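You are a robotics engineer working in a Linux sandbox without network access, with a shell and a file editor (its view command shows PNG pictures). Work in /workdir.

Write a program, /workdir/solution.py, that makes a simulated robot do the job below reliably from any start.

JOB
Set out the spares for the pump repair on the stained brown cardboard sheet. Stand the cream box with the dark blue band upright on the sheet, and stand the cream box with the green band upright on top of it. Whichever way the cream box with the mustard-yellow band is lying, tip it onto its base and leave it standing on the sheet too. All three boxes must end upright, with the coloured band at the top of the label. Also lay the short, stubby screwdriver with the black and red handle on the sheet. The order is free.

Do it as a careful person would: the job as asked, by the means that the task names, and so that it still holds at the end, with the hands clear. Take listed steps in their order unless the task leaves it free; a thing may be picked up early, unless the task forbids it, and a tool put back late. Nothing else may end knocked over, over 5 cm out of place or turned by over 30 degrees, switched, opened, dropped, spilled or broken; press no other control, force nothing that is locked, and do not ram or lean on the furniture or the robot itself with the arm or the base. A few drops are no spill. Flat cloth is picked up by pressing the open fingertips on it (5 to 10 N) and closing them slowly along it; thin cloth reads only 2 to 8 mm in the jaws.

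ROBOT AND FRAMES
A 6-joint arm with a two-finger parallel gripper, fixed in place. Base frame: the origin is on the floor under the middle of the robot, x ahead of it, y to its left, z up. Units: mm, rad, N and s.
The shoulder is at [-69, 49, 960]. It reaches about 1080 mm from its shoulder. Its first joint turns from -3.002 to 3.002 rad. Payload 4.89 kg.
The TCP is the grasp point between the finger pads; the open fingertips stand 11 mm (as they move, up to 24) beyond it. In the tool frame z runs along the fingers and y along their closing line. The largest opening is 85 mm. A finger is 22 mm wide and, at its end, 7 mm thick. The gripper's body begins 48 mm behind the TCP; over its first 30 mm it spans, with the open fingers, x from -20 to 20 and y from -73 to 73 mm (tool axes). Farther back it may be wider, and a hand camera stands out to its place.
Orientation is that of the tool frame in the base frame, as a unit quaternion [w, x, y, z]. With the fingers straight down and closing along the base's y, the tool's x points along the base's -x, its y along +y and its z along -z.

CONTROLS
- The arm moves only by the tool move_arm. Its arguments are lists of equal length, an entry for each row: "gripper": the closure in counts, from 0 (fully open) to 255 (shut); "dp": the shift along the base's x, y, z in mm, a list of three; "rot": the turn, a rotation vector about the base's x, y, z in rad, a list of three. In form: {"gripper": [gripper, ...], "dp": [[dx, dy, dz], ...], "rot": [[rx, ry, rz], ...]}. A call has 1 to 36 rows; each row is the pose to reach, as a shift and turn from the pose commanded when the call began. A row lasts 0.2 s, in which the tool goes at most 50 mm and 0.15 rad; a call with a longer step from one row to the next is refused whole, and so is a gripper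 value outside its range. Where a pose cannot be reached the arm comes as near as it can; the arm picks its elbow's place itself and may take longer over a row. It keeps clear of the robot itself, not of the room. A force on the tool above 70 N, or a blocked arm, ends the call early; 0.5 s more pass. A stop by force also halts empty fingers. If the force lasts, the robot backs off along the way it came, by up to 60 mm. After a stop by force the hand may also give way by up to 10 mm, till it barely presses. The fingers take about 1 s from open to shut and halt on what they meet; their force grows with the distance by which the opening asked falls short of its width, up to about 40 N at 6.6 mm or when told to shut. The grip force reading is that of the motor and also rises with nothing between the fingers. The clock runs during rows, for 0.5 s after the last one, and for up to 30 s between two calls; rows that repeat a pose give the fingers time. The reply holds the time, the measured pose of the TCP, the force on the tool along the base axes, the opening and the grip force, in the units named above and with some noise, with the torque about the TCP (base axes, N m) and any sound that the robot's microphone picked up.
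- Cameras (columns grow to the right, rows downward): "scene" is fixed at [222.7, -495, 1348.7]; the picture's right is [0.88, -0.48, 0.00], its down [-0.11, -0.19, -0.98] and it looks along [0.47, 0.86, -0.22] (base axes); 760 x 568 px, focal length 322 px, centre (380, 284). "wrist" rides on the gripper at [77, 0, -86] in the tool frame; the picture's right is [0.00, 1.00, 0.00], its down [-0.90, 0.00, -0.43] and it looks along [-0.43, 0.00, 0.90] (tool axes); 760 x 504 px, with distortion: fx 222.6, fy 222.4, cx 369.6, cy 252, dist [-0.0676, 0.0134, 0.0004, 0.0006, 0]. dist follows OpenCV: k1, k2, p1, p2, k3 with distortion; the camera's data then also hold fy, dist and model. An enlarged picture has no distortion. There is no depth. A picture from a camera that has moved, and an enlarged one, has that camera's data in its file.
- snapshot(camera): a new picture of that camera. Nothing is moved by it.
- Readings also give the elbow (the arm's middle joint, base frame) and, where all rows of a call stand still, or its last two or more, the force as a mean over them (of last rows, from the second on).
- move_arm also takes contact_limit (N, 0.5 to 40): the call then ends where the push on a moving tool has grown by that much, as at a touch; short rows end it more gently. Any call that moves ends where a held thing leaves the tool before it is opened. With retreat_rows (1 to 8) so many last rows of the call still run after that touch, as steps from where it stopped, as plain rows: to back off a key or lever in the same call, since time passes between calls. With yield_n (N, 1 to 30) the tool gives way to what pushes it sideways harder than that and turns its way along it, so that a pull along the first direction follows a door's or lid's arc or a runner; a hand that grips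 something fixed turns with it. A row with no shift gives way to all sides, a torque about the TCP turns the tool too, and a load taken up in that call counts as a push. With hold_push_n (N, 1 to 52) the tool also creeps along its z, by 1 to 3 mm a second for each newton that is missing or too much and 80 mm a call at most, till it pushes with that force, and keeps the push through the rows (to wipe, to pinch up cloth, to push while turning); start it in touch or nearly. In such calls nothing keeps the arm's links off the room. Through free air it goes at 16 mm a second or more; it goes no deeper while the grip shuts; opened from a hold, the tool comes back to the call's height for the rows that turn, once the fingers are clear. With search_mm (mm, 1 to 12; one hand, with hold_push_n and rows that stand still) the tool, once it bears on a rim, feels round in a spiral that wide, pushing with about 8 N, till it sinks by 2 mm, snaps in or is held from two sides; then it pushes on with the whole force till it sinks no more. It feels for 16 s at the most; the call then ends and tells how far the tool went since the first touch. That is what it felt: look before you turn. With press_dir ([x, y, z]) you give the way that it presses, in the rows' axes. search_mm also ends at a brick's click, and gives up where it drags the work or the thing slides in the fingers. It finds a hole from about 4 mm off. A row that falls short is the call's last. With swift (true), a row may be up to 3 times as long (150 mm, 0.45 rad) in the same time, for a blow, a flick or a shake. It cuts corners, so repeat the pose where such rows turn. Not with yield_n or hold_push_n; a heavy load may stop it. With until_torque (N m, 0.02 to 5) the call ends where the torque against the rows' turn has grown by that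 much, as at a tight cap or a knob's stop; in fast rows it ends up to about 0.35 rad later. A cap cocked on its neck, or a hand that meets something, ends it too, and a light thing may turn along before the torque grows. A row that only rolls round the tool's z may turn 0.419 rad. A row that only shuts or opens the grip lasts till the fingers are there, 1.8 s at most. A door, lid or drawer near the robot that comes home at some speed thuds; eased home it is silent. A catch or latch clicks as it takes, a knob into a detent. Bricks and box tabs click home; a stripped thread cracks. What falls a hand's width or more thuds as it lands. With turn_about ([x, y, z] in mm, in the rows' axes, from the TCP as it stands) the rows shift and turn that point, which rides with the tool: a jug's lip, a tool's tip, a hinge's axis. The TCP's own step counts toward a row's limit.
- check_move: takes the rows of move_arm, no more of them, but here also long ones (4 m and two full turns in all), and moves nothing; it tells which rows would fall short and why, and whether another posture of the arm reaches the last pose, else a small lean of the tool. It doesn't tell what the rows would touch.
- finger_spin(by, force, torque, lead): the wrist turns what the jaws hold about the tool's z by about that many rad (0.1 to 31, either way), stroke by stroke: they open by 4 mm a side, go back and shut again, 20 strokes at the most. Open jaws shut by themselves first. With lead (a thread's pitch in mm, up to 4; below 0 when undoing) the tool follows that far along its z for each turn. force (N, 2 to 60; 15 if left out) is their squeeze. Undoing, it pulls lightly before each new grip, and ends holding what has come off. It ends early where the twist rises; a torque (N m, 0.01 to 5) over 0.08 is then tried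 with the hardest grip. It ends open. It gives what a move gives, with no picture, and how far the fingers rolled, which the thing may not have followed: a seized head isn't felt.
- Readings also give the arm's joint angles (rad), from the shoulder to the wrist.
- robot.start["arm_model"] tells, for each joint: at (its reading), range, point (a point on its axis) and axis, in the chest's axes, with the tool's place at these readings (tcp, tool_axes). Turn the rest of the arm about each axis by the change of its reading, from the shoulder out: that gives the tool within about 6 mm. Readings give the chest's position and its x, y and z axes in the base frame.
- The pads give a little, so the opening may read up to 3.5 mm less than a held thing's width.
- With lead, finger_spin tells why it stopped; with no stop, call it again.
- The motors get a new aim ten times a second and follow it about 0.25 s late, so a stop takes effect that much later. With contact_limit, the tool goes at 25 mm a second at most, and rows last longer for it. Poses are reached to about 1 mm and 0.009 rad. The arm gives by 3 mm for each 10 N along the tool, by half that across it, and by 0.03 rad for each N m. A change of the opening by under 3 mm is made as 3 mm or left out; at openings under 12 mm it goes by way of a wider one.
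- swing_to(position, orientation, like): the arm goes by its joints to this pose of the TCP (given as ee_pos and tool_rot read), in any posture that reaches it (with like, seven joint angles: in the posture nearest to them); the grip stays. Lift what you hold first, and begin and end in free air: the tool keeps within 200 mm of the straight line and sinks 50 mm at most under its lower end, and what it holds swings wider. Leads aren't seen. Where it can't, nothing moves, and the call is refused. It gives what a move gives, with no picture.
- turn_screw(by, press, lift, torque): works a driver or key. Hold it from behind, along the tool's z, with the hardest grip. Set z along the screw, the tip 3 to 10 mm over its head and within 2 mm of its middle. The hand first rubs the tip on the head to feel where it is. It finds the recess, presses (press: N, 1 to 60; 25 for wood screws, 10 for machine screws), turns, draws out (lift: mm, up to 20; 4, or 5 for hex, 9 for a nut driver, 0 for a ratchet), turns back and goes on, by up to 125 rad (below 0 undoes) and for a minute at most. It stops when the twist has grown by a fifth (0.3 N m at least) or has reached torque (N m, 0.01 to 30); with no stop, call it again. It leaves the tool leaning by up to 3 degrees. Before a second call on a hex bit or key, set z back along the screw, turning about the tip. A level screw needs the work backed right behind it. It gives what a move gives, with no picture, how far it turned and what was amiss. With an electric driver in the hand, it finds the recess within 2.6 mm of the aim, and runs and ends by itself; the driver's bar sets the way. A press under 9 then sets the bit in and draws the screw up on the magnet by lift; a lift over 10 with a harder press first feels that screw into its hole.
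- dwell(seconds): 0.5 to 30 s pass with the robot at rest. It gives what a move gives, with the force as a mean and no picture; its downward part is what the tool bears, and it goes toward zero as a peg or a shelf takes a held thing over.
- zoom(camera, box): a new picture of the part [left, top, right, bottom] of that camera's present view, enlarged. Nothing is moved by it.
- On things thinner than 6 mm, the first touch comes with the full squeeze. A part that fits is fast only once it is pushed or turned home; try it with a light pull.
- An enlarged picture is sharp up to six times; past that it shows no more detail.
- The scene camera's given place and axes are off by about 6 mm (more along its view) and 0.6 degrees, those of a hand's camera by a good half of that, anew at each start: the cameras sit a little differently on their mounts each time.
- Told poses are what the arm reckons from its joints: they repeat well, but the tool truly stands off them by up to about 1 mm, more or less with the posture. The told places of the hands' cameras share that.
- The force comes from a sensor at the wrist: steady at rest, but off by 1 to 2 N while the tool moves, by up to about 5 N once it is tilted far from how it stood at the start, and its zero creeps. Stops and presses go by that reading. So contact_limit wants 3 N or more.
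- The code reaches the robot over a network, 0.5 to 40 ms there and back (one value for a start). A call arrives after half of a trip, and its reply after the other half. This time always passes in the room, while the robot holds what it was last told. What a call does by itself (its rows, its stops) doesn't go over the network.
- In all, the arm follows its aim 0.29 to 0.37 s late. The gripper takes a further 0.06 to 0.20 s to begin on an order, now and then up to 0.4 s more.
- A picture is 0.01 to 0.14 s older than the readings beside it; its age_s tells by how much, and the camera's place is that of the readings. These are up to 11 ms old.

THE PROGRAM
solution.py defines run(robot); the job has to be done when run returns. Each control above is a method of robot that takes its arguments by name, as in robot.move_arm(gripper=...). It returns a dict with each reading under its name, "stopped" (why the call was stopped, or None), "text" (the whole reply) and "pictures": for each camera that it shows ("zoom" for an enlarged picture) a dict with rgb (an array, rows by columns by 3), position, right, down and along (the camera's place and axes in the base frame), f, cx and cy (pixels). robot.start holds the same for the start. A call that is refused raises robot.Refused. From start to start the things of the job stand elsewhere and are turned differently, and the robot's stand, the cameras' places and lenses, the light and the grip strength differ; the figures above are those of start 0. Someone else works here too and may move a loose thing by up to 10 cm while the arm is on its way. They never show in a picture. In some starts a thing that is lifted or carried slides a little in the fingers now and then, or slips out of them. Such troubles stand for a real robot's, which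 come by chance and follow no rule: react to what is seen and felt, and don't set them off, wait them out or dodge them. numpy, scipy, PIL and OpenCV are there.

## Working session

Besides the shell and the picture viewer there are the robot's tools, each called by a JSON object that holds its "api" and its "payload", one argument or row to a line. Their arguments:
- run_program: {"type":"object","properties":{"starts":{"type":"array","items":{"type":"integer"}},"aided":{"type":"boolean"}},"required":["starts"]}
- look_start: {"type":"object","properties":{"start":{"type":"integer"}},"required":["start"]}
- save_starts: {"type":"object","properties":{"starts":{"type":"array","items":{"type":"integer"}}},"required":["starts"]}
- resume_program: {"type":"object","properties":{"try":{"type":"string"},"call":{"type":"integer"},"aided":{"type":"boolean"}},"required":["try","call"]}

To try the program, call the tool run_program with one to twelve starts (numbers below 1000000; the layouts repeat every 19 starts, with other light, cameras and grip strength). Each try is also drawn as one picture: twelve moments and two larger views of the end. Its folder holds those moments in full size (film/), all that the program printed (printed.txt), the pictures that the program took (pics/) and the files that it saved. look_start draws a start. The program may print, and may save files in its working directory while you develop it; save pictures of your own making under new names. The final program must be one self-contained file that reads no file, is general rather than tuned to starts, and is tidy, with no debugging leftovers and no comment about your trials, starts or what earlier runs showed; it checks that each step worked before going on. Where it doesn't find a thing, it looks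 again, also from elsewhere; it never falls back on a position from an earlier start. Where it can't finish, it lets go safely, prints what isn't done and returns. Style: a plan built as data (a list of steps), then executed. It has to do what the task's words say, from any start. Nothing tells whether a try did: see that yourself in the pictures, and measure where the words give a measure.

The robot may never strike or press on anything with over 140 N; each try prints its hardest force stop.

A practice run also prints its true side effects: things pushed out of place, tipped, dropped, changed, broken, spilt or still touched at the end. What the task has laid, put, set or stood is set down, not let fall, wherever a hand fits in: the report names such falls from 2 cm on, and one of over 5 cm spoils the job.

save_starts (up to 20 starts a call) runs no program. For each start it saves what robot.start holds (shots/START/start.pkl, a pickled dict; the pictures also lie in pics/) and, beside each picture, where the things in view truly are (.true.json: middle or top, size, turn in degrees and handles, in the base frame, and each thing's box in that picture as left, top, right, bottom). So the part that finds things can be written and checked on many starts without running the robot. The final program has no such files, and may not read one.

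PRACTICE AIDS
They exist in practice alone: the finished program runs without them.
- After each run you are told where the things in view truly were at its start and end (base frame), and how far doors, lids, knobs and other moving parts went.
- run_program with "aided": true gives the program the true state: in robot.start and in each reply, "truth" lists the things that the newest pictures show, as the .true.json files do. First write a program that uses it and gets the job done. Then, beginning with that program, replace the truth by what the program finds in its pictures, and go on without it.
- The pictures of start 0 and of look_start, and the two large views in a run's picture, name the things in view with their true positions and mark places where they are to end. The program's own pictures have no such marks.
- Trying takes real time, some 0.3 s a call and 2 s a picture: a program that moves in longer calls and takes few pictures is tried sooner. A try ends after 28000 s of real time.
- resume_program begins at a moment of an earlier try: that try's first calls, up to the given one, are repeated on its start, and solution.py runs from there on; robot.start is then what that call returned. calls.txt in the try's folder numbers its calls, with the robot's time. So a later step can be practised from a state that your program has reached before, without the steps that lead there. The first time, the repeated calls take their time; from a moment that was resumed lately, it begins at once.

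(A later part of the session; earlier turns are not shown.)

```bash
cd /workdir && sed -n 1180,1545p solution.py
```

```text
                + IMPOSSIBLE * (scene.top.depth(places.p) < 70))

    return free_places(scene, name, points, resting, costs)


def places_on_box(scene, support):
    """Square on the other box, with the label to either side."""
    box = scene.things[support]
    return Pose(np.tile(box.p + UP * 2 * BOX_HALF[2], (2, 1)), yawed(np.array([0, np.pi])) @ box.R), np.array([0, 30.0])


# ------------------------------------------------------------------------------------ the job

# Sets of views of the work, each as (side, azimuth, elevation). The later ones are for finding
# what the earlier ones miss.
SURVEYS = [
    [(1, 0.0, 0.85), (0, 0.0, 1.3), (-1, 0.0, 0.95)],
    [(1, -0.8, 0.9), (1, 0.8, 1.0), (-1, -0.8, 1.0), (-1, 0.8, 0.9)],
    [(2, 0.0, 1.0), (1, 0.0, 1.5), (-1, 0.0, 1.5), (-2, 0.0, 1.0)],
]
PANS = (0.0, -0.3, -0.6, -0.9, 0.3, 0.6, 0.9, 1.3, -1.3)
ATTEMPTS = 8        # for each thing


class Job:
    def __init__(self, robot):
        self.robot = robot
        self.arm = Arm(robot)
        self.scene = Scene(bench=self.arm.root[2] - 200)
        self.mount, self.cast = np.zeros(6), np.zeros(3)
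        self.whole_area = (self.arm.root[:2] - 1100, self.arm.root[:2] + 1100)
        self.load = None
        self.not_set_down = set()
        self.failed_grips = {name: [] for name, _ in PLAN}

    # ---- looking

    def look(self):
        picture = self.robot.snapshot(camera="wrist")["pictures"]["wrist"]
        return View(picture, self.arm.hand, self.arm.opening, self.mount, self.cast)

    def go(self, goal, short_by=0.0):
        if self.arm.hand.near(goal, 25, 0.2):
            self.arm.straight(goal)
        else:
            self.arm.send(Route(self.arm, self.scene, goal, self.load).rows(26 if self.load else 45, short_by))

    def look_from(self, viewpoints):
        """Pictures from the given hand poses, the nearest first, or from as far as the arm gets."""
        views = []
        while viewpoints:
            nearest = min(viewpoints, key=lambda pose: np.linalg.norm(pose.p - self.arm.hand.p))
            viewpoints = without(viewpoints, nearest)
            try:
                self.go(nearest)
            except Trouble as trouble:
                print(f"Looking from here instead: {trouble}.")
            views.append(self.look())
        return views

    def look_over(self, survey):
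        """A set of views of the sheet and the things."""
        low, high = self.work_area(0)
        middle = np.r_[(low + high) / 2, self.scene.bench + 40]
        azimuth = bearing(middle - self.arm.root)
        across = heading(azimuth + np.pi / 2) * max(0.25 * np.linalg.norm(high - low), 150)
        return self.look_from([viewpoint(self.arm, self.scene, middle + side * across, azimuth + swing, elevation, 440)
                               for side, swing, elevation in survey])

    def measure(self, views):
        """Calibrate on the views and find the sheet in them. Tells whether both worked."""
        scene, calibration = self.scene, calibrate(views)
        if calibration is None:
            return False
        (scene.bench, self.mount), self.cast = calibration, self.cast + colour_cast(views)
        for view in views:
            view.correct(self.mount, self.cast)
        scene.sheet = find_sheet(views, self.whole_area, scene.bench, scene.boxes()) or scene.sheet
        return scene.sheet is not None

    def first_look(self):
        """Pan over the bench from high up until the sheet is seen, then look closer."""
        arm, scene = self.arm, self.scene
        first = View(self.robot.start["pictures"]["wrist"], arm.hand, arm.opening)
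        pixels = np.r_[[first.centre], np.argwhere(first.paint)[::20, ::-1]]
        paint = onto_plane(first.camera, first.local_rays(pixels), scene.bench)
        paint = paint[np.linalg.norm(paint - arm.root, axis=1) < 1000]
        azimuth, views = bearing((np.median(paint, 0) if len(paint) > 50 else arm.hand.p) - arm.root), [first]
        for pan in PANS:
            aim = (arm.root + 600 * heading(azimuth + pan)) * [1, 1, 0] + UP * scene.bench
            views += self.look_from([viewpoint(arm, scene, aim, azimuth + pan, 1.4, 540)])
            if len(views) > 2 and self.measure(views):
                break
        else:
            raise Trouble(f"the {SHEET} was not found")
        scene.things = dict(enumerate(find_boxes(views, self.work_area(600), scene.bench, [])))
        views += self.look_over(SURVEYS[0])
        self.measure(views)
        return views[-5:]

    def work_area(self, margin):
        scene = self.scene
        points = np.vstack([scene.sheet.points(0, 3)] + [pose.p for pose in scene.things.values()])
        return points.min(0)[:2] - margin, points.max(0)[:2] + margin

    def survey(self, first_views=None):
        """Find all the things anew, with more views for as long as one is missing."""
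        scene, views = self.scene, []
        known = {name: pose for name, pose in scene.things.items() if name in BOXES and name not in self.not_set_down}
        driver = None if DRIVER in self.not_set_down else scene.things.get(DRIVER)
        area = self.work_area(200 if len(scene.things) == len(PLAN) else 600)
        for survey in [None] * bool(first_views) + SURVEYS:
            views = views[-4:] + (self.look_over(survey) if survey else first_views)
            self.find_boxes(views, area, known)
            self.find_driver(views, area, driver)
            if scene.follow_sheet(views, scene.boxes()) and all(name in scene.things for name, _ in PLAN):
                break
            area = self.work_area(600)
        top, scene.clutter = find_clutter(views, area, scene.bench, scene.sheet, scene.things)
        scene.top = scene.top or top

    def find_boxes(self, views, area, known):
        scene = self.scene
        found = find_boxes(views, area, scene.bench, [*known.values(), *scene.boxes()])
        scene.things = {f"box {k}": box for k, box in enumerate(found)}
        named, unread = name_boxes(views, found, known)
        for face in (0, 1):
            if unread:
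                views = views + self.look_from([self.label_viewpoint(box, face) for box in unread])
                named, unread = name_boxes(views, found, known)
        scene.things = {f"box {k}": box for k, box in enumerate(unread)}
        for name in sorted(named, key=lambda name: named[name].p[2]):
            scene.rest(name, named[name])

    def find_driver(self, views, area, expected):
        """Find the screwdriver; what is only faintly like it is looked at closely."""
        scene = self.scene
        z = scene.bench + DRIVER_RADIUS + SHEET_THICKNESS / 2
        for score, pose in driver_sightings(views, area, z, scene.boxes(), expected)[:3]:
            if score < SURE_DRIVER + 0.1:
                close = viewpoint(self.arm, scene, pose.p, bearing(pose.p - self.arm.root), 1.5, 280)
                pose = driver_near(self.look_from([close])[0], pose, scene.boxes())
            if pose:
                return scene.rest(DRIVER, pose)

    def label_viewpoint(self, box, face):
        """A close view of the nearer (0) or farther (1) of the two faces that may bear the label."""
        inward = box.R[:, 1] * np.sign(box.R[:, 1] @ (box.p - self.arm.root)) * (-1) ** face
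        elevation = 1.4 if abs(inward[2]) > 0.5 else 0.8
        return viewpoint(self.arm, self.scene, box.p, bearing(inward + 0.01 * unit(box.p)), elevation, 300)

    def locate(self, name, view):
        """Bring a thing's pose up to date from a close view. Tells whether it is seen there."""
        was, others = self.scene.things[name], self.scene.boxes(but=name)
        if name == DRIVER:
            now = driver_near(view, was, others)
        else:
            others += [view.hand @ self.load.held] if self.load else []
            now = fit_box([view], was, others, RESTING_FREEDOM)
            if edge_score([view], now, others) < (GOOD_FIT if now.near(was, 5, 0.06) else SURE_FIT):
                now = None
        if now:
            self.scene.rest(name, now)
        return now is not None

    def still_there(self, name, view):
        was, others = self.scene.things[name], self.scene.boxes(but=name)
        if name == DRIVER:
            places = np.r_[was.p[:2], bearing(was.R[:, 0])] + grid([-3, 0, 3], [-3, 0, 3], [0])
            return driver_scores([view], places, was.p[2], others).max() > MAYBE_DRIVER
        now = fit_box([view], was, others, RESTING_FREEDOM)
        return now.near(was, 8, 0.12) and edge_score([view], now, others) > GOOD_FIT

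    # ---- handling

    def holding(self):
        return self.load is not None and self.arm.squeeze > 2.5 and self.arm.opening > self.arm.asked + 0.5

    def check_load(self):
        """Make sure that the thing is still held, and see how it sits now. Gives the view."""
        if not self.holding():
            raise Trouble(f"the {self.load.name} is not in the hand")
        view = self.look()
        if self.load.name in BOXES:
            self.load.held = refit_held_box(view, self.load.held, self.scene.boxes())
        return view

    def take(self, name, places):
        """Pick a thing up with a grip that suits one of the places. Gives that place."""
        arm, scene = self.arm, self.scene
        chosen_for = None
        for _ in range(5):
            if not (chosen_for and scene.things[name].near(chosen_for, 15, 0.15)):
                chosen_for, choice = scene.things[name], choose_grip(arm, scene, name, *places, self.failed_grips[name])
                if choice is None:
                    raise Trouble(f"no grip on the {name} is within reach")
                grip, goal = choice
            arm.asked = GRIPS[name].open
            self.go((scene.things[name] @ grip).backed(BACK_OFF))
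            if not self.locate(name, self.look()):
                raise Trouble(f"the {name} is no longer where it was")
            if arm.hand.near((scene.things[name] @ grip).backed(BACK_OFF), 7, 0.12):
                break
        else:
            raise Trouble(f"the {name} does not keep still")
        target = scene.things[name] @ grip
        arm.straight(target.backed(BACK_OFF - 20))
        if arm.straight(target, step=5, contact_limit=5) and not arm.hand.near(target, 4, 0.1):
            self.failed_grips[name].append(grip)
            raise Trouble(f"the fingers met something beside the {name}")
        if not self.still_there(name, self.look()):
            self.failed_grips[name].append(grip)
            raise Trouble(f"the {name} is not between the fingers")
        arm.close(GRIPS[name])
        self.load = Load(name, grip.inverse())
        if not self.holding():
            self.failed_grips[name].append(grip)
            raise Trouble(f"the fingers did not close on the {name}")
        self.not_set_down.add(name)
        del scene.things[name]
        arm.straight(arm.hand.shifted(UP * GRIPS[name].hover), step=10)
        self.check_load()
        if not self.load.held.near(grip.inverse(), 15, 0.3):
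            raise Trouble(f"the {name} has slid in the fingers")
        return goal

    def watch(self, support):
        """Check on the load and on what it is to be set down on. False if that is a box which
        should show, and is not seen in its place."""
        scene, view = self.scene, self.check_load()
        held = [self.arm.hand @ self.load.held] * (self.load.name in BOXES)
        if support == SHEET:
            scene.follow_sheet([view], scene.boxes() + held)
        in_view = support in BOXES and view.shows(scene.things[support].out(EDGE_POINTS), held).mean() > 0.2
        return not in_view or self.locate(support, view)

    def carry(self, support, place):
        """Bring the load over a place on its support, watching both on the way."""
        arm, load = self.arm, self.load

        def over():
            return (self.scene.frame_of(support) @ place).shifted(UP * GRIPS[load.name].hover) @ load.held.inverse()

        for _ in range(8):
            self.go(over(), short_by=130 if np.linalg.norm(over().p - arm.hand.p) > 220 else 0)
            if not self.watch(support):
                raise Trouble(f"the {support} is no longer where it was")
            if arm.hand.near(over(), 6, 0.06):
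                return over()
        raise Trouble(f"the {load.name} does not keep still in the hand")

    def set_down(self, support, place):
        """Lower the load until it rests, and let go if it is in its place. A box under it is then
        largely hidden, so any doubt of that is settled by one more look from above."""
        arm, name, hover = self.arm, self.load.name, GRIPS[self.load.name].hover
        for looked_again in (False, True, True):
            over = self.carry(support, place)
            arm.straight(over.shifted(-UP * 6))
            touched = arm.straight(over.shifted(-UP * (hover + 12)), step=3, contact_limit=4)
            if name == DRIVER and arm.hand.p[2] > over.p[2] - hover + 6:       # its tip came down first
                touched = arm.straight(over.shifted(-UP * hover), step=3, contact_limit=9) or touched
            supported = self.watch(support) or looked_again
            now, goal = arm.hand @ self.load.held, self.scene.frame_of(support) @ place
            if touched and supported and (now.near(goal, 12, 0.12) or name == DRIVER):
                self.not_set_down.discard(name)
                return self.let_go()
            arm.straight(arm.hand.shifted(UP * hover), step=10)
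        raise Trouble(f"the {name} does not come to rest in its place")

    def let_go(self):
        """Open the hand and draw it back."""
        arm, load, self.load = self.arm, self.load, None
        if load:
            self.scene.rest(load.name, arm.hand @ load.held)
        if arm.asked < FULLY_OPEN:
            arm.set_opening(min(arm.opening + 18, FULLY_OPEN))
        arm.straight(arm.hand.backed(BACK_OFF))
        arm.asked = FULLY_OPEN

    def move(self, name, support, places):
        """Take a thing to one of the places; if it can't be set down there, back where it was."""
        origin = self.scene.things[name]
        goal = self.take(name, places)
        try:
            self.set_down(support, self.scene.frame_of(support).inverse() @ goal)
        except Trouble:
            if self.holding():
                self.arm.straight(self.arm.hand.shifted(UP * 20), step=10)
                self.set_down(None, origin)
            raise

    def tip_onto_side(self, name):
        """Turn a box that lies on a face so that it can be gripped."""
        arm, path = self.arm, tipping_path(self.arm, self.scene, name)
        if path is None:
            raise Trouble(f"there is no room to tip the {name}")
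        arm.asked = TIPPING_OPENING
        self.go(path[0].backed(BACK_OFF))
        if not self.still_there(name, self.look()):
            raise Trouble(f"the {name} is no longer where it was")
        arm.straight(path[0].shifted(UP * 18))
        if not arm.straight(path[0].shifted(-UP * 10), step=2, contact_limit=3):
            raise Trouble(f"the fingers did not meet the {name}")
        arm.send(path[1:].shifted(arm.hand.p - path.p[0]), hold_push_n=3)
        self.let_go()

    def advance(self, name, support):
        """Do a step of the plan, or first what it needs."""
        scene = self.scene
        _, face_up, band_up = scene.things[name].R[2]
        in_the_way = [box for box in (scene.box_on(name), scene.box_on(support)) if box not in (None, name)]
        if in_the_way:
            self.move(in_the_way[0], None, places_nearby(scene, in_the_way[0], scene.things[in_the_way[0]].R))
        elif abs(face_up) > 0.5:
            self.tip_onto_side(name)
        elif band_up < -0.5:
            self.move(name, None, places_nearby(scene, name, RESTING[1]))
        elif support == SHEET:
            self.move(name, support, places_on_sheet(scene, name, self.arm.root))
        else:
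            self.move(name, support, places_on_box(scene, support))

    def free_hand(self):
        """After trouble: lower whatever is still held until it rests, and draw back."""
        try:
            if self.holding():
                self.arm.straight(self.arm.hand.shifted(-UP * (self.arm.hand.p[2] - self.scene.bench)), step=4,
                                  contact_limit=4)
            self.let_go()
        except Trouble as trouble:
            print(f"While drawing back: {trouble}.")

    def steps_left(self):
        return [(name, support) for name, support in PLAN
                if name in self.not_set_down or not self.scene.has_done(name, support)]

    def work(self):
        attempts = dict.fromkeys(self.failed_grips, 0)
        self.survey(self.first_look())
        while True:
            left = self.steps_left()
            possible = [(name, support) for name, support in left if name in self.scene.things
                        and support not in dict(left) and attempts[name] < ATTEMPTS]
            if not possible:
                return
            name, support = min(possible, key=lambda step: attempts[step[0]] // 3)
            attempts[name] += 1
            try:
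                self.advance(name, support)
            except Trouble as trouble:
                print(f"Looking again: {trouble}.")
                self.free_hand()
            self.survey()


def run(robot):
    job = Job(robot)
    try:
        job.work()
    except Trouble as trouble:
        print(f"Stopped: {trouble}.")
    left = job.steps_left()
    for name, support in left:
        print(f"Not done: the {name} is not set out on the {support}.")
    if not left:
        print("All the spares are set out.")
```

```bash
cd /workdir && python - <<'EOF'
from PIL import Image, ImageDraw
import glob
def pics(s): return sorted(glob.glob(f"runs/034_start{s}/pics/*_wrist.png"))
for s in (107,108,109,110,111):
    print(s, [p.split('/')[-1][:3] for p in pics(s)])
    L=open(f"runs/034_start{s}/calls.txt").read().splitlines()
    print([l.split()[0] for l in L if 'snapshot' in l])
EOF
```

```text
107 ['000', '002', '005', '008', '010', '013', '016', '019', '022', '028', '031', '033', '037', '042', '044', '047', '050', '053', '059', '062', '064', '068', '073', '075', '077', '080', '083', '089', '091', '094', '097', '102', '104', '106', '109', '115', '117', '119', '122', '125', '128', '131', '133', '136', '141', '143', '145']
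['2', '4', '6', '8', '10', '12', '14', '17', '22', '24', '26', '29', '33', '35', '37', '39', '42', '47', '49', '51', '54', '58', '60', '62', '64', '67', '72', '74', '76', '79', '83', '85', '87', '89', '94', '96', '98', '100', '103', '106', '108', '110', '113', '117', '119', '121']
108 ['000', '002', '005', '008', '010', '013', '016', '018', '021', '024', '030', '032', '035', '038', '040', '044', '048', '050', '053', '056', '062', '064', '067', '070', '073', '079', '082', '084', '088', '094', '096', '098', '101', '104', '107', '110', '112', '115', '120', '123', '125', '127', '131', '134', '137', '139', '142', '147', '149', '151']
['2', '4', '6', '8', '10', '12', '14', '16', '19', '23', '25', '27', '29', '31', '34', '37', '39', '41', '44', '48', '50', '52', '54', '57', '62', '64', '66', '69', '74', '76', '78', '80', '83', '86', '88', '90', '93', '97', '99', '101', '103', '106', '109', '111', '113', '116', '120', '122', '124']
109 ['000', '002', '005', '008', '010', '013', '016', '019', '022', '026', '029', '031', '035', '040', '042', '045', '048', '051', '055', '058', '060', '064', '069', '072', '074', '077', '083', '085', '087', '090', '093', '099', '101', '105', '110', '112', '114', '117', '120', '123', '126', '128', '131', '136', '138', '140']
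['2', '4', '6', '8', '10', '12', '14', '17', '20', '22', '24', '27', '31', '33', '35', '37', '40', '43', '45', '47', '50', '54', '56', '58', '60', '65', '67', '69', '71', '74', '79', '81', '84', '88', '90', '92', '94', '97', '100', '102', '104', '107', '111', '113', '115']
110 ['000', '002', '005', '007', '010', '012', '015', '018', '021', '024', '030', '032', '035', '038', '041', '044', '048', '051', '053', '057', '062', '064', '067', '070', '073', '079', '082', '084', '088', '093', '095', '097', '100', '103', '109', '111', '113', '117', '122', '124', '126', '129', '132', '137', '140', '142', '145', '150', '152', '154']
['2', '4', '6', '8', '10', '12', '14', '16', '19', '23', '25', '27', '29', '31', '34', '37', '39', '41', '44', '48', '50', '52', '54', '57', '62', '64', '66', '69', '73', '75', '77', '79', '82', '87', '89', '91', '94', '98', '100', '102', '104', '107', '112', '114', '116', '119', '123', '125', '127']
111 ['000', '002', '005', '007', '010', '012', '015', '018', '021', '024', '030', '033', '035', '039', '044', '046', '049', '052', '055', '061', '064', '066', '070', '075', '077', '079', '082', '085', '091', '093', '096', '099', '104', '106', '108', '111', '114', '120', '126', '128', '130', '133', '136', '141', '144', '146', '149', '154', '156', '158']
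['2', '4', '6', '8', '10', '12', '14', '16', '19', '24', '26', '28', '31', '35', '37', '39', '41', '44', '49', '51', '53', '56', '60', '62', '64', '66', '69', '74', '76', '78', '81', '85', '87', '89', '91', '94', '99', '104', '106', '108', '110', '113', '118', '120', '122', '125', '129', '131', '133']
```

```bash
cd /workdir && python - <<'EOF'
from PIL import Image, ImageDraw
import numpy as np
rows={107:['104','106','109','115','117'],109:['074','077','083','085','087'],108:['021','024','030','032','035'],110:['021','024','030','032','035'],111:['111','114','120','126','128']}
rows[109]=['072','074','077','083','085']
out=[]
for s,ns in rows.items():
    r=[]
    for n in ns:
        im=Image.open(f"runs/034_start{s}/pics/{n}_wrist.png").convert("RGB").resize((342,227),Image.LANCZOS)
        ImageDraw.Draw(im).text((3,3),f"{s} {n}",fill=(255,255,0))
        r.append(np.asarray(im))
    out.append(np.hstack(r))
Image.fromarray(np.vstack(out)).save('/tmp/e3.png')
EOF
```

```text
(no output)
```

View /tmp/e3.png

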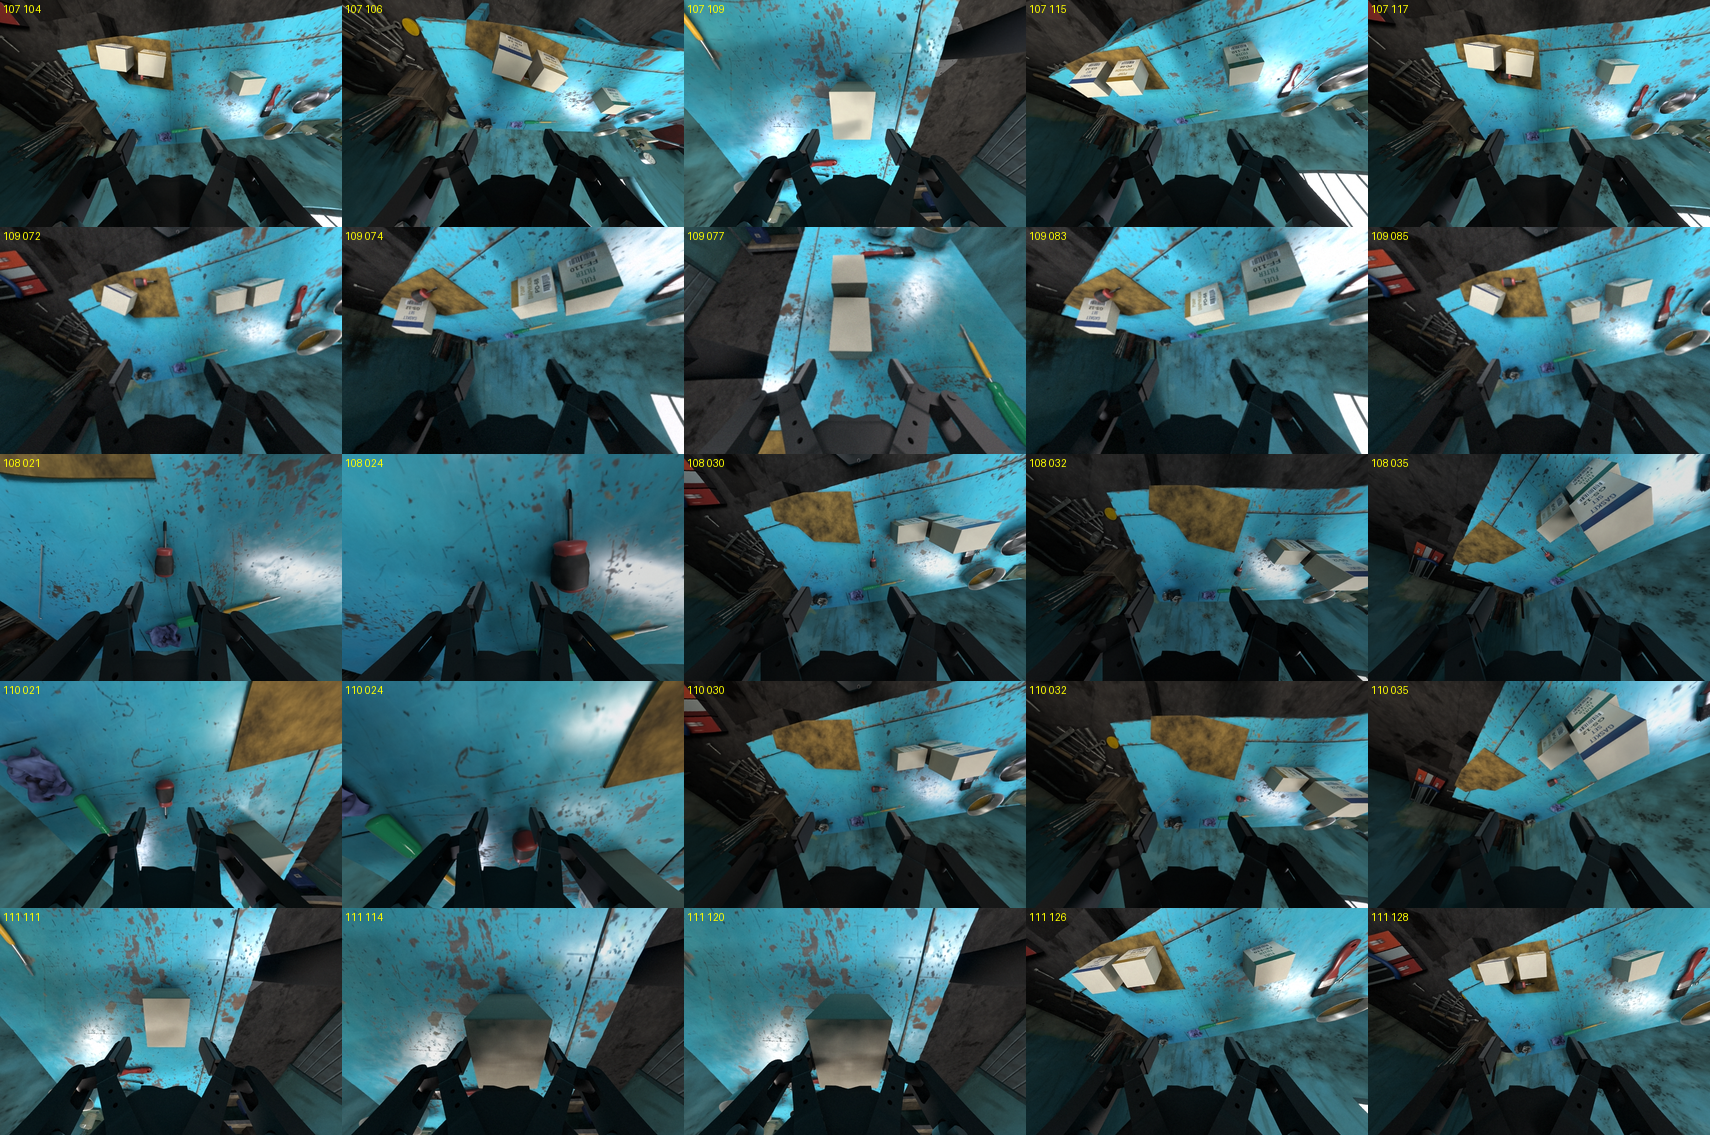

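{"api": "run_program", "payload": {
  "starts": [112,113,114,115,116,117,118,5003,20011,77777,314159,900001],
  "aided": false
}}

```text
start 112: the program ran to its end; ended at 244 s after 125 calls; force stops 0; side effects: none; picture: runs/035_start112/film.png
truly, at the start (base frame, mm): gasket set box middle [308.0, 611.0, 925.0], turned -45.0 degrees; oily cardboard sheet middle [575.0, 212.0, 764.0], turned -45.0 degrees; fuel filter box middle [297.0, 622.0, 815.0], turned -45.0 degrees; pump diaphragm box middle [379.0, 540.0, 805.0], turned -47.0 degrees; stubby screwdriver middle [637.0, 637.0, 776.0], turned 157.0 degrees
truly, at the end (base frame, mm): gasket set box middle [550.0, 151.0, 821.0], turned -60.0 degrees; oily cardboard sheet middle [575.0, 212.0, 764.0], turned -45.0 degrees; fuel filter box middle [550.0, 151.0, 931.0], turned -60.0 degrees; pump diaphragm box middle [488.0, 263.0, 820.0], turned -60.0 degrees; stubby screwdriver middle [577.0, 261.0, 782.0], turned 121.0 degrees
truly, parts that move: oily pump rocker arm turns from 0 (shut) to 13 (open) degrees: -0 at the start, -0 to -0 on the way, -0 at the end; oily pump priming lever turns from 0 (shut) to 16 (open) degrees: -0 at the start, -0 to -0 on the way, -0 at the end
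Looking again: the green-band box is no longer where it was.
All the spares are set out.

start 113: the program ran to its end; ended at 224 s after 112 calls; force stops 0; side effects: none; picture: runs/035_start113/film.png
truly, at the start (base frame, mm): gasket set box middle [414.0, 576.0, 925.0], turned -45.0 degrees; oily cardboard sheet middle [681.0, 176.0, 764.0], turned -45.0 degrees; fuel filter box middle [403.0, 587.0, 815.0], turned -45.0 degrees; pump diaphragm box middle [485.0, 505.0, 805.0], turned -47.0 degrees; stubby screwdriver middle [881.0, 491.0, 776.0], turned -25.0 degrees
truly, at the end (base frame, mm): gasket set box middle [659.0, 111.0, 821.0], turned -60.0 degrees; oily cardboard sheet middle [681.0, 176.0, 764.0], turned -45.0 degrees; fuel filter box middle [659.0, 111.0, 931.0], turned -60.0 degrees; pump diaphragm box middle [588.0, 224.0, 820.0], turned -61.0 degrees
truly, parts that move: oily pump rocker arm turns from 0 (shut) to 13 (open) degrees: -0 at the start, -0 to -0 on the way, -0 at the end; oily pump priming lever turns from 0 (shut) to 16 (open) degrees: -0 at the start, -0 to -0 on the way, -0 at the end
All the spares are set out.

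start 114: the program ran to its end; ended at 211 s after 106 calls; force stops 0; side effects: none; picture: runs/035_start114/film.png
truly, at the start (base frame, mm): gasket set box middle [414.0, 717.0, 925.0], turned -45.0 degrees; oily cardboard sheet middle [681.0, 318.0, 764.0], turned -45.0 degrees; fuel filter box middle [403.0, 728.0, 815.0], turned -45.0 degrees; pump diaphragm box middle [485.0, 646.0, 805.0], turned -47.0 degrees; stubby screwdriver middle [766.0, 681.0, 776.0], turned 100.0 degrees
truly, at the end (base frame, mm): gasket set box middle [660.0, 250.0, 821.0], turned -60.0 degrees; oily cardboard sheet middle [681.0, 318.0, 764.0], turned -45.0 degrees; fuel filter box middle [660.0, 250.0, 931.0], turned -60.0 degrees; pump diaphragm box middle [591.0, 362.0, 820.0], turned -60.0 degrees
truly, parts that move: oily pump rocker arm turns from 0 (shut) to 13 (open) degrees: -0 at the start, -0 to -0 on the way, -0 at the end; oily pump priming lever turns from 0 (shut) to 16 (open) degrees: -0 at the start, -0 to -0 on the way, -0 at the end
All the spares are set out.

start 115: the program ran to its end; ended at 248 s after 129 calls; force stops 0; side effects: none; picture: runs/035_start115/film.png
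truly, at the start (base frame, mm): gasket set box middle [273.0, 576.0, 925.0], turned -45.0 degrees; oily cardboard sheet middle [539.0, 176.0, 764.0], turned -45.0 degrees; fuel filter box middle [261.0, 587.0, 815.0], turned -45.0 degrees; pump diaphragm box middle [344.0, 505.0, 805.0], turned -47.0 degrees; stubby screwdriver middle [734.0, 442.0, 776.0], turned 26.0 degrees
truly, at the end (base frame, mm): gasket set box middle [520.0, 110.0, 821.0], turned -60.0 degrees; oily cardboard sheet middle [540.0, 176.0, 764.0], turned -45.0 degrees; fuel filter box middle [521.0, 111.0, 931.0], turned -60.0 degrees; pump diaphragm box middle [449.0, 223.0, 820.0], turned -60.0 degrees; stubby screwdriver middle [537.0, 223.0, 782.0], turned 121.0 degrees
truly, parts that move: oily pump rocker arm turns from 0 (shut) to 13 (open) degrees: -0 at the start, -0 to -0 on the way, -0 at the end; oily pump priming lever turns from 0 (shut) to 16 (open) degrees: -0 at the start, -0 to -0 on the way, -0 at the end
Looking again: the yellow-band box is not in the hand.
All the spares are set out.

start 116: the program ran to its end; ended at 248 s after 122 calls; force stops 0; side effects: none; picture: runs/035_start116/film.png
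truly, at the start (base frame, mm): gasket set box middle [414.0, 576.0, 925.0], turned -45.0 degrees; oily cardboard sheet middle [681.0, 176.0, 764.0], turned -45.0 degrees; fuel filter box middle [403.0, 587.0, 815.0], turned -45.0 degrees; pump diaphragm box middle [485.0, 505.0, 805.0], turned -47.0 degrees; stubby screwdriver middle [609.0, 445.0, 776.0], turned 68.0 degrees
truly, at the end (base frame, mm): gasket set box middle [672.0, 109.0, 822.0], turned -80.0 degrees; oily cardboard sheet middle [681.0, 176.0, 764.0], turned -45.0 degrees; fuel filter box middle [672.0, 108.0, 932.0], turned -80.0 degrees; pump diaphragm box middle [596.0, 223.0, 820.0], turned -64.0 degrees; stubby screwdriver middle [674.0, 232.0, 782.0], turned 122.0 degrees
truly, parts that move: oily pump rocker arm turns from 0 (shut) to 13 (open) degrees: -0 at the start, -0 to -0 on the way, -0 at the end
Looking again: the yellow-band box is not between the fingers.
All the spares are set out.

start 117: the program ran to its end; ended at 208 s after 108 calls; force stops 0; side effects: none; picture: runs/035_start117/film.png
truly, at the start (base frame, mm): gasket set box middle [414.0, 646.0, 925.0], turned -45.0 degrees; oily cardboard sheet middle [681.0, 247.0, 764.0], turned -45.0 degrees; fuel filter box middle [403.0, 658.0, 815.0], turned -45.0 degrees; pump diaphragm box middle [485.0, 575.0, 805.0], turned -47.0 degrees; stubby screwdriver middle [664.0, 678.0, 776.0], turned 40.0 degrees
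truly, at the end (base frame, mm): gasket set box middle [660.0, 181.0, 821.0], turned -60.0 degrees; oily cardboard sheet middle [681.0, 247.0, 764.0], turned -45.0 degrees; fuel filter box middle [662.0, 181.0, 931.0], turned -61.0 degrees; pump diaphragm box middle [589.0, 294.0, 820.0], turned -61.0 degrees
truly, parts that move: oily pump rocker arm turns from 0 (shut) to 13 (open) degrees: -0 at the start, -0 to -0 on the way, -0 at the end; oily pump priming lever turns from 0 (shut) to 16 (open) degrees: -0 at the start, -0 to -0 on the way, -0 at the end
All the spares are set out.

start 118: the program ran to its end; ended at 296 s after 152 calls; force stops 0; side effects: none; picture: runs/035_start118/film.png
truly, at the start (base frame, mm): gasket set box middle [414.0, 576.0, 925.0], turned -45.0 degrees; oily cardboard sheet middle [681.0, 176.0, 764.0], turned -45.0 degrees; fuel filter box middle [403.0, 587.0, 815.0], turned -45.0 degrees; pump diaphragm box middle [485.0, 505.0, 805.0], turned -47.0 degrees; stubby screwdriver middle [671.0, 630.0, 776.0], turned -89.0 degrees
truly, at the end (base frame, mm): gasket set box middle [661.0, 109.0, 821.0], turned -60.0 degrees; oily cardboard sheet middle [681.0, 176.0, 764.0], turned -45.0 degrees; fuel filter box middle [661.0, 108.0, 931.0], turned -60.0 degrees; pump diaphragm box middle [588.0, 221.0, 820.0], turned -60.0 degrees; stubby screwdriver middle [676.0, 231.0, 782.0], turned 122.0 degrees
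truly, parts that move: oily pump rocker arm turns from 0 (shut) to 13 (open) degrees: -0 at the start, -0 to -0 on the way, -0 at the end; oily pump priming lever turns from 0 (shut) to 16 (open) degrees: -0 at the start, -0 to -0 on the way, -0 at the end
Looking again: the blue-band box has slid in the fingers.
Looking again: the green-band box has slid in the fingers.
All the spares are set out.

start 5003: the program ran to its end; ended at 254 s after 125 calls; force stops 0; side effects: none; picture: runs/035_start5003/film.png
truly, at the start (base frame, mm): gasket set box middle [308.0, 540.0, 925.0], turned -45.0 degrees; oily cardboard sheet middle [575.0, 141.0, 764.0], turned -45.0 degrees; fuel filter box middle [297.0, 552.0, 815.0], turned -45.0 degrees; pump diaphragm box middle [379.0, 469.0, 805.0], turned -47.0 degrees; stubby screwdriver middle [597.0, 490.0, 776.0], turned -111.0 degrees
truly, at the end (base frame, mm): gasket set box middle [549.0, 80.0, 821.0], turned -60.0 degrees; oily cardboard sheet middle [575.0, 141.0, 764.0], turned -45.0 degrees; fuel filter box middle [551.0, 80.0, 931.0], turned -60.0 degrees; pump diaphragm box middle [488.0, 192.0, 820.0], turned -60.0 degrees; stubby screwdriver middle [576.0, 184.0, 782.0], turned 120.0 degrees
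truly, parts that move: oily pump rocker arm turns from 0 (shut) to 13 (open) degrees: -0 at the start, -0 to -0 on the way, -0 at the end; oily pump priming lever turns from 0 (shut) to 16 (open) degrees: -0 at the start, -0 to -0 on the way, -0 at the end
Looking again: the green-band box is no longer where it was.
All the spares are set out.

start 20011: the program ran to its end; ended at 224 s after 112 calls; force stops 0; side effects: none; picture: runs/035_start20011/film.png
truly, at the start (base frame, mm): gasket set box middle [414.0, 576.0, 925.0], turned -45.0 degrees; oily cardboard sheet middle [681.0, 176.0, 764.0], turned -45.0 degrees; fuel filter box middle [403.0, 587.0, 815.0], turned -45.0 degrees; pump diaphragm box middle [485.0, 505.0, 805.0], turned -47.0 degrees; stubby screwdriver middle [671.0, 630.0, 776.0], turned -89.0 degrees
truly, at the end (base frame, mm): gasket set box middle [659.0, 112.0, 821.0], turned -60.0 degrees; oily cardboard sheet middle [681.0, 176.0, 764.0], turned -45.0 degrees; fuel filter box middle [658.0, 112.0, 931.0], turned -60.0 degrees; pump diaphragm box middle [587.0, 223.0, 820.0], turned -60.0 degrees; stubby screwdriver middle [681.0, 221.0, 782.0], turned 132.0 degrees
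truly, parts that move: oily pump rocker arm turns from 0 (shut) to 13 (open) degrees: -0 at the start, -0 to -0 on the way, -0 at the end
All the spares are set out.

start 77777: the program ran to its end; ended at 220 s after 112 calls; force stops 0; side effects: none; picture: runs/035_start77777/film.png
truly, at the start (base frame, mm): gasket set box middle [414.0, 717.0, 925.0], turned -45.0 degrees; oily cardboard sheet middle [681.0, 318.0, 764.0], turned -45.0 degrees; fuel filter box middle [403.0, 728.0, 815.0], turned -45.0 degrees; pump diaphragm box middle [485.0, 646.0, 805.0], turned -47.0 degrees; stubby screwdriver middle [656.0, 593.0, 776.0], turned -64.0 degrees
truly, at the end (base frame, mm): gasket set box middle [661.0, 249.0, 821.0], turned -60.0 degrees; oily cardboard sheet middle [681.0, 317.0, 764.0], turned -45.0 degrees; fuel filter box middle [661.0, 249.0, 931.0], turned -60.0 degrees; pump diaphragm box middle [587.0, 365.0, 820.0], turned -59.0 degrees
truly, parts that move: oily pump rocker arm turns from 0 (shut) to 13 (open) degrees: -0 at the start, -0 to -0 on the way, -0 at the end; oily pump priming lever turns from 0 (shut) to 16 (open) degrees: -0 at the start, -0 to -0 on the way, -0 at the end
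All the spares are set out.

start 314159: the program ran to its end; ended at 262 s after 134 calls; force stops 0; side effects: none; picture: runs/035_start314159/film.png
truly, at the start (base frame, mm): gasket set box middle [343.0, 576.0, 925.0], turned -45.0 degrees; oily cardboard sheet middle [610.0, 176.0, 764.0], turned -45.0 degrees; fuel filter box middle [332.0, 587.0, 815.0], turned -45.0 degrees; pump diaphragm box middle [415.0, 505.0, 805.0], turned -47.0 degrees; stubby screwdriver middle [663.0, 451.0, 776.0], turned -150.0 degrees
truly, at the end (base frame, mm): gasket set box middle [589.0, 110.0, 821.0], turned 120.0 degrees; oily cardboard sheet middle [610.0, 176.0, 764.0], turned -45.0 degrees; fuel filter box middle [590.0, 109.0, 931.0], turned -60.0 degrees; pump diaphragm box middle [519.0, 222.0, 820.0], turned -61.0 degrees; stubby screwdriver middle [612.0, 221.0, 782.0], turned 130.0 degrees
truly, parts that move: oily pump rocker arm turns from 0 (shut) to 13 (open) degrees: -0 at the start, -0 to -0 on the way, -0 at the end; oily pump priming lever turns from 0 (shut) to 16 (open) degrees: -0 at the start, -0 to -0 on the way, -0 at the end
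Looking again: stopped in row 16: the held thing left the tool; the commanded pose is now the measured one.
All the spares are set out.

start 900001: the program ran to its end; ended at 240 s after 121 calls; force stops 0; side effects: none; picture: runs/035_start900001/film.png
truly, at the start (base frame, mm): gasket set box middle [343.0, 717.0, 925.0], turned -45.0 degrees; oily cardboard sheet middle [610.0, 318.0, 764.0], turned -45.0 degrees; fuel filter box middle [332.0, 728.0, 815.0], turned -45.0 degrees; pump diaphragm box middle [415.0, 646.0, 805.0], turned -47.0 degrees; stubby screwdriver middle [563.0, 702.0, 776.0], turned 15.0 degrees
truly, at the end (base frame, mm): gasket set box middle [591.0, 251.0, 821.0], turned -60.0 degrees; oily cardboard sheet middle [610.0, 318.0, 764.0], turned -45.0 degrees; fuel filter box middle [590.0, 250.0, 931.0], turned -60.0 degrees; pump diaphragm box middle [519.0, 361.0, 820.0], turned -60.0 degrees; stubby screwdriver middle [617.0, 361.0, 782.0], turned 122.0 degrees
truly, parts that move: oily pump rocker arm turns from 0 (shut) to 13 (open) degrees: -0 at the start, -0 to -0 on the way, -0 at the end; oily pump priming lever turns from 0 (shut) to 16 (open) degrees: -0 at the start, -0 to -0 on the way, -0 at the end
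Looking again: the fingers met something beside the yellow-band box.
All the spares are set out.
```

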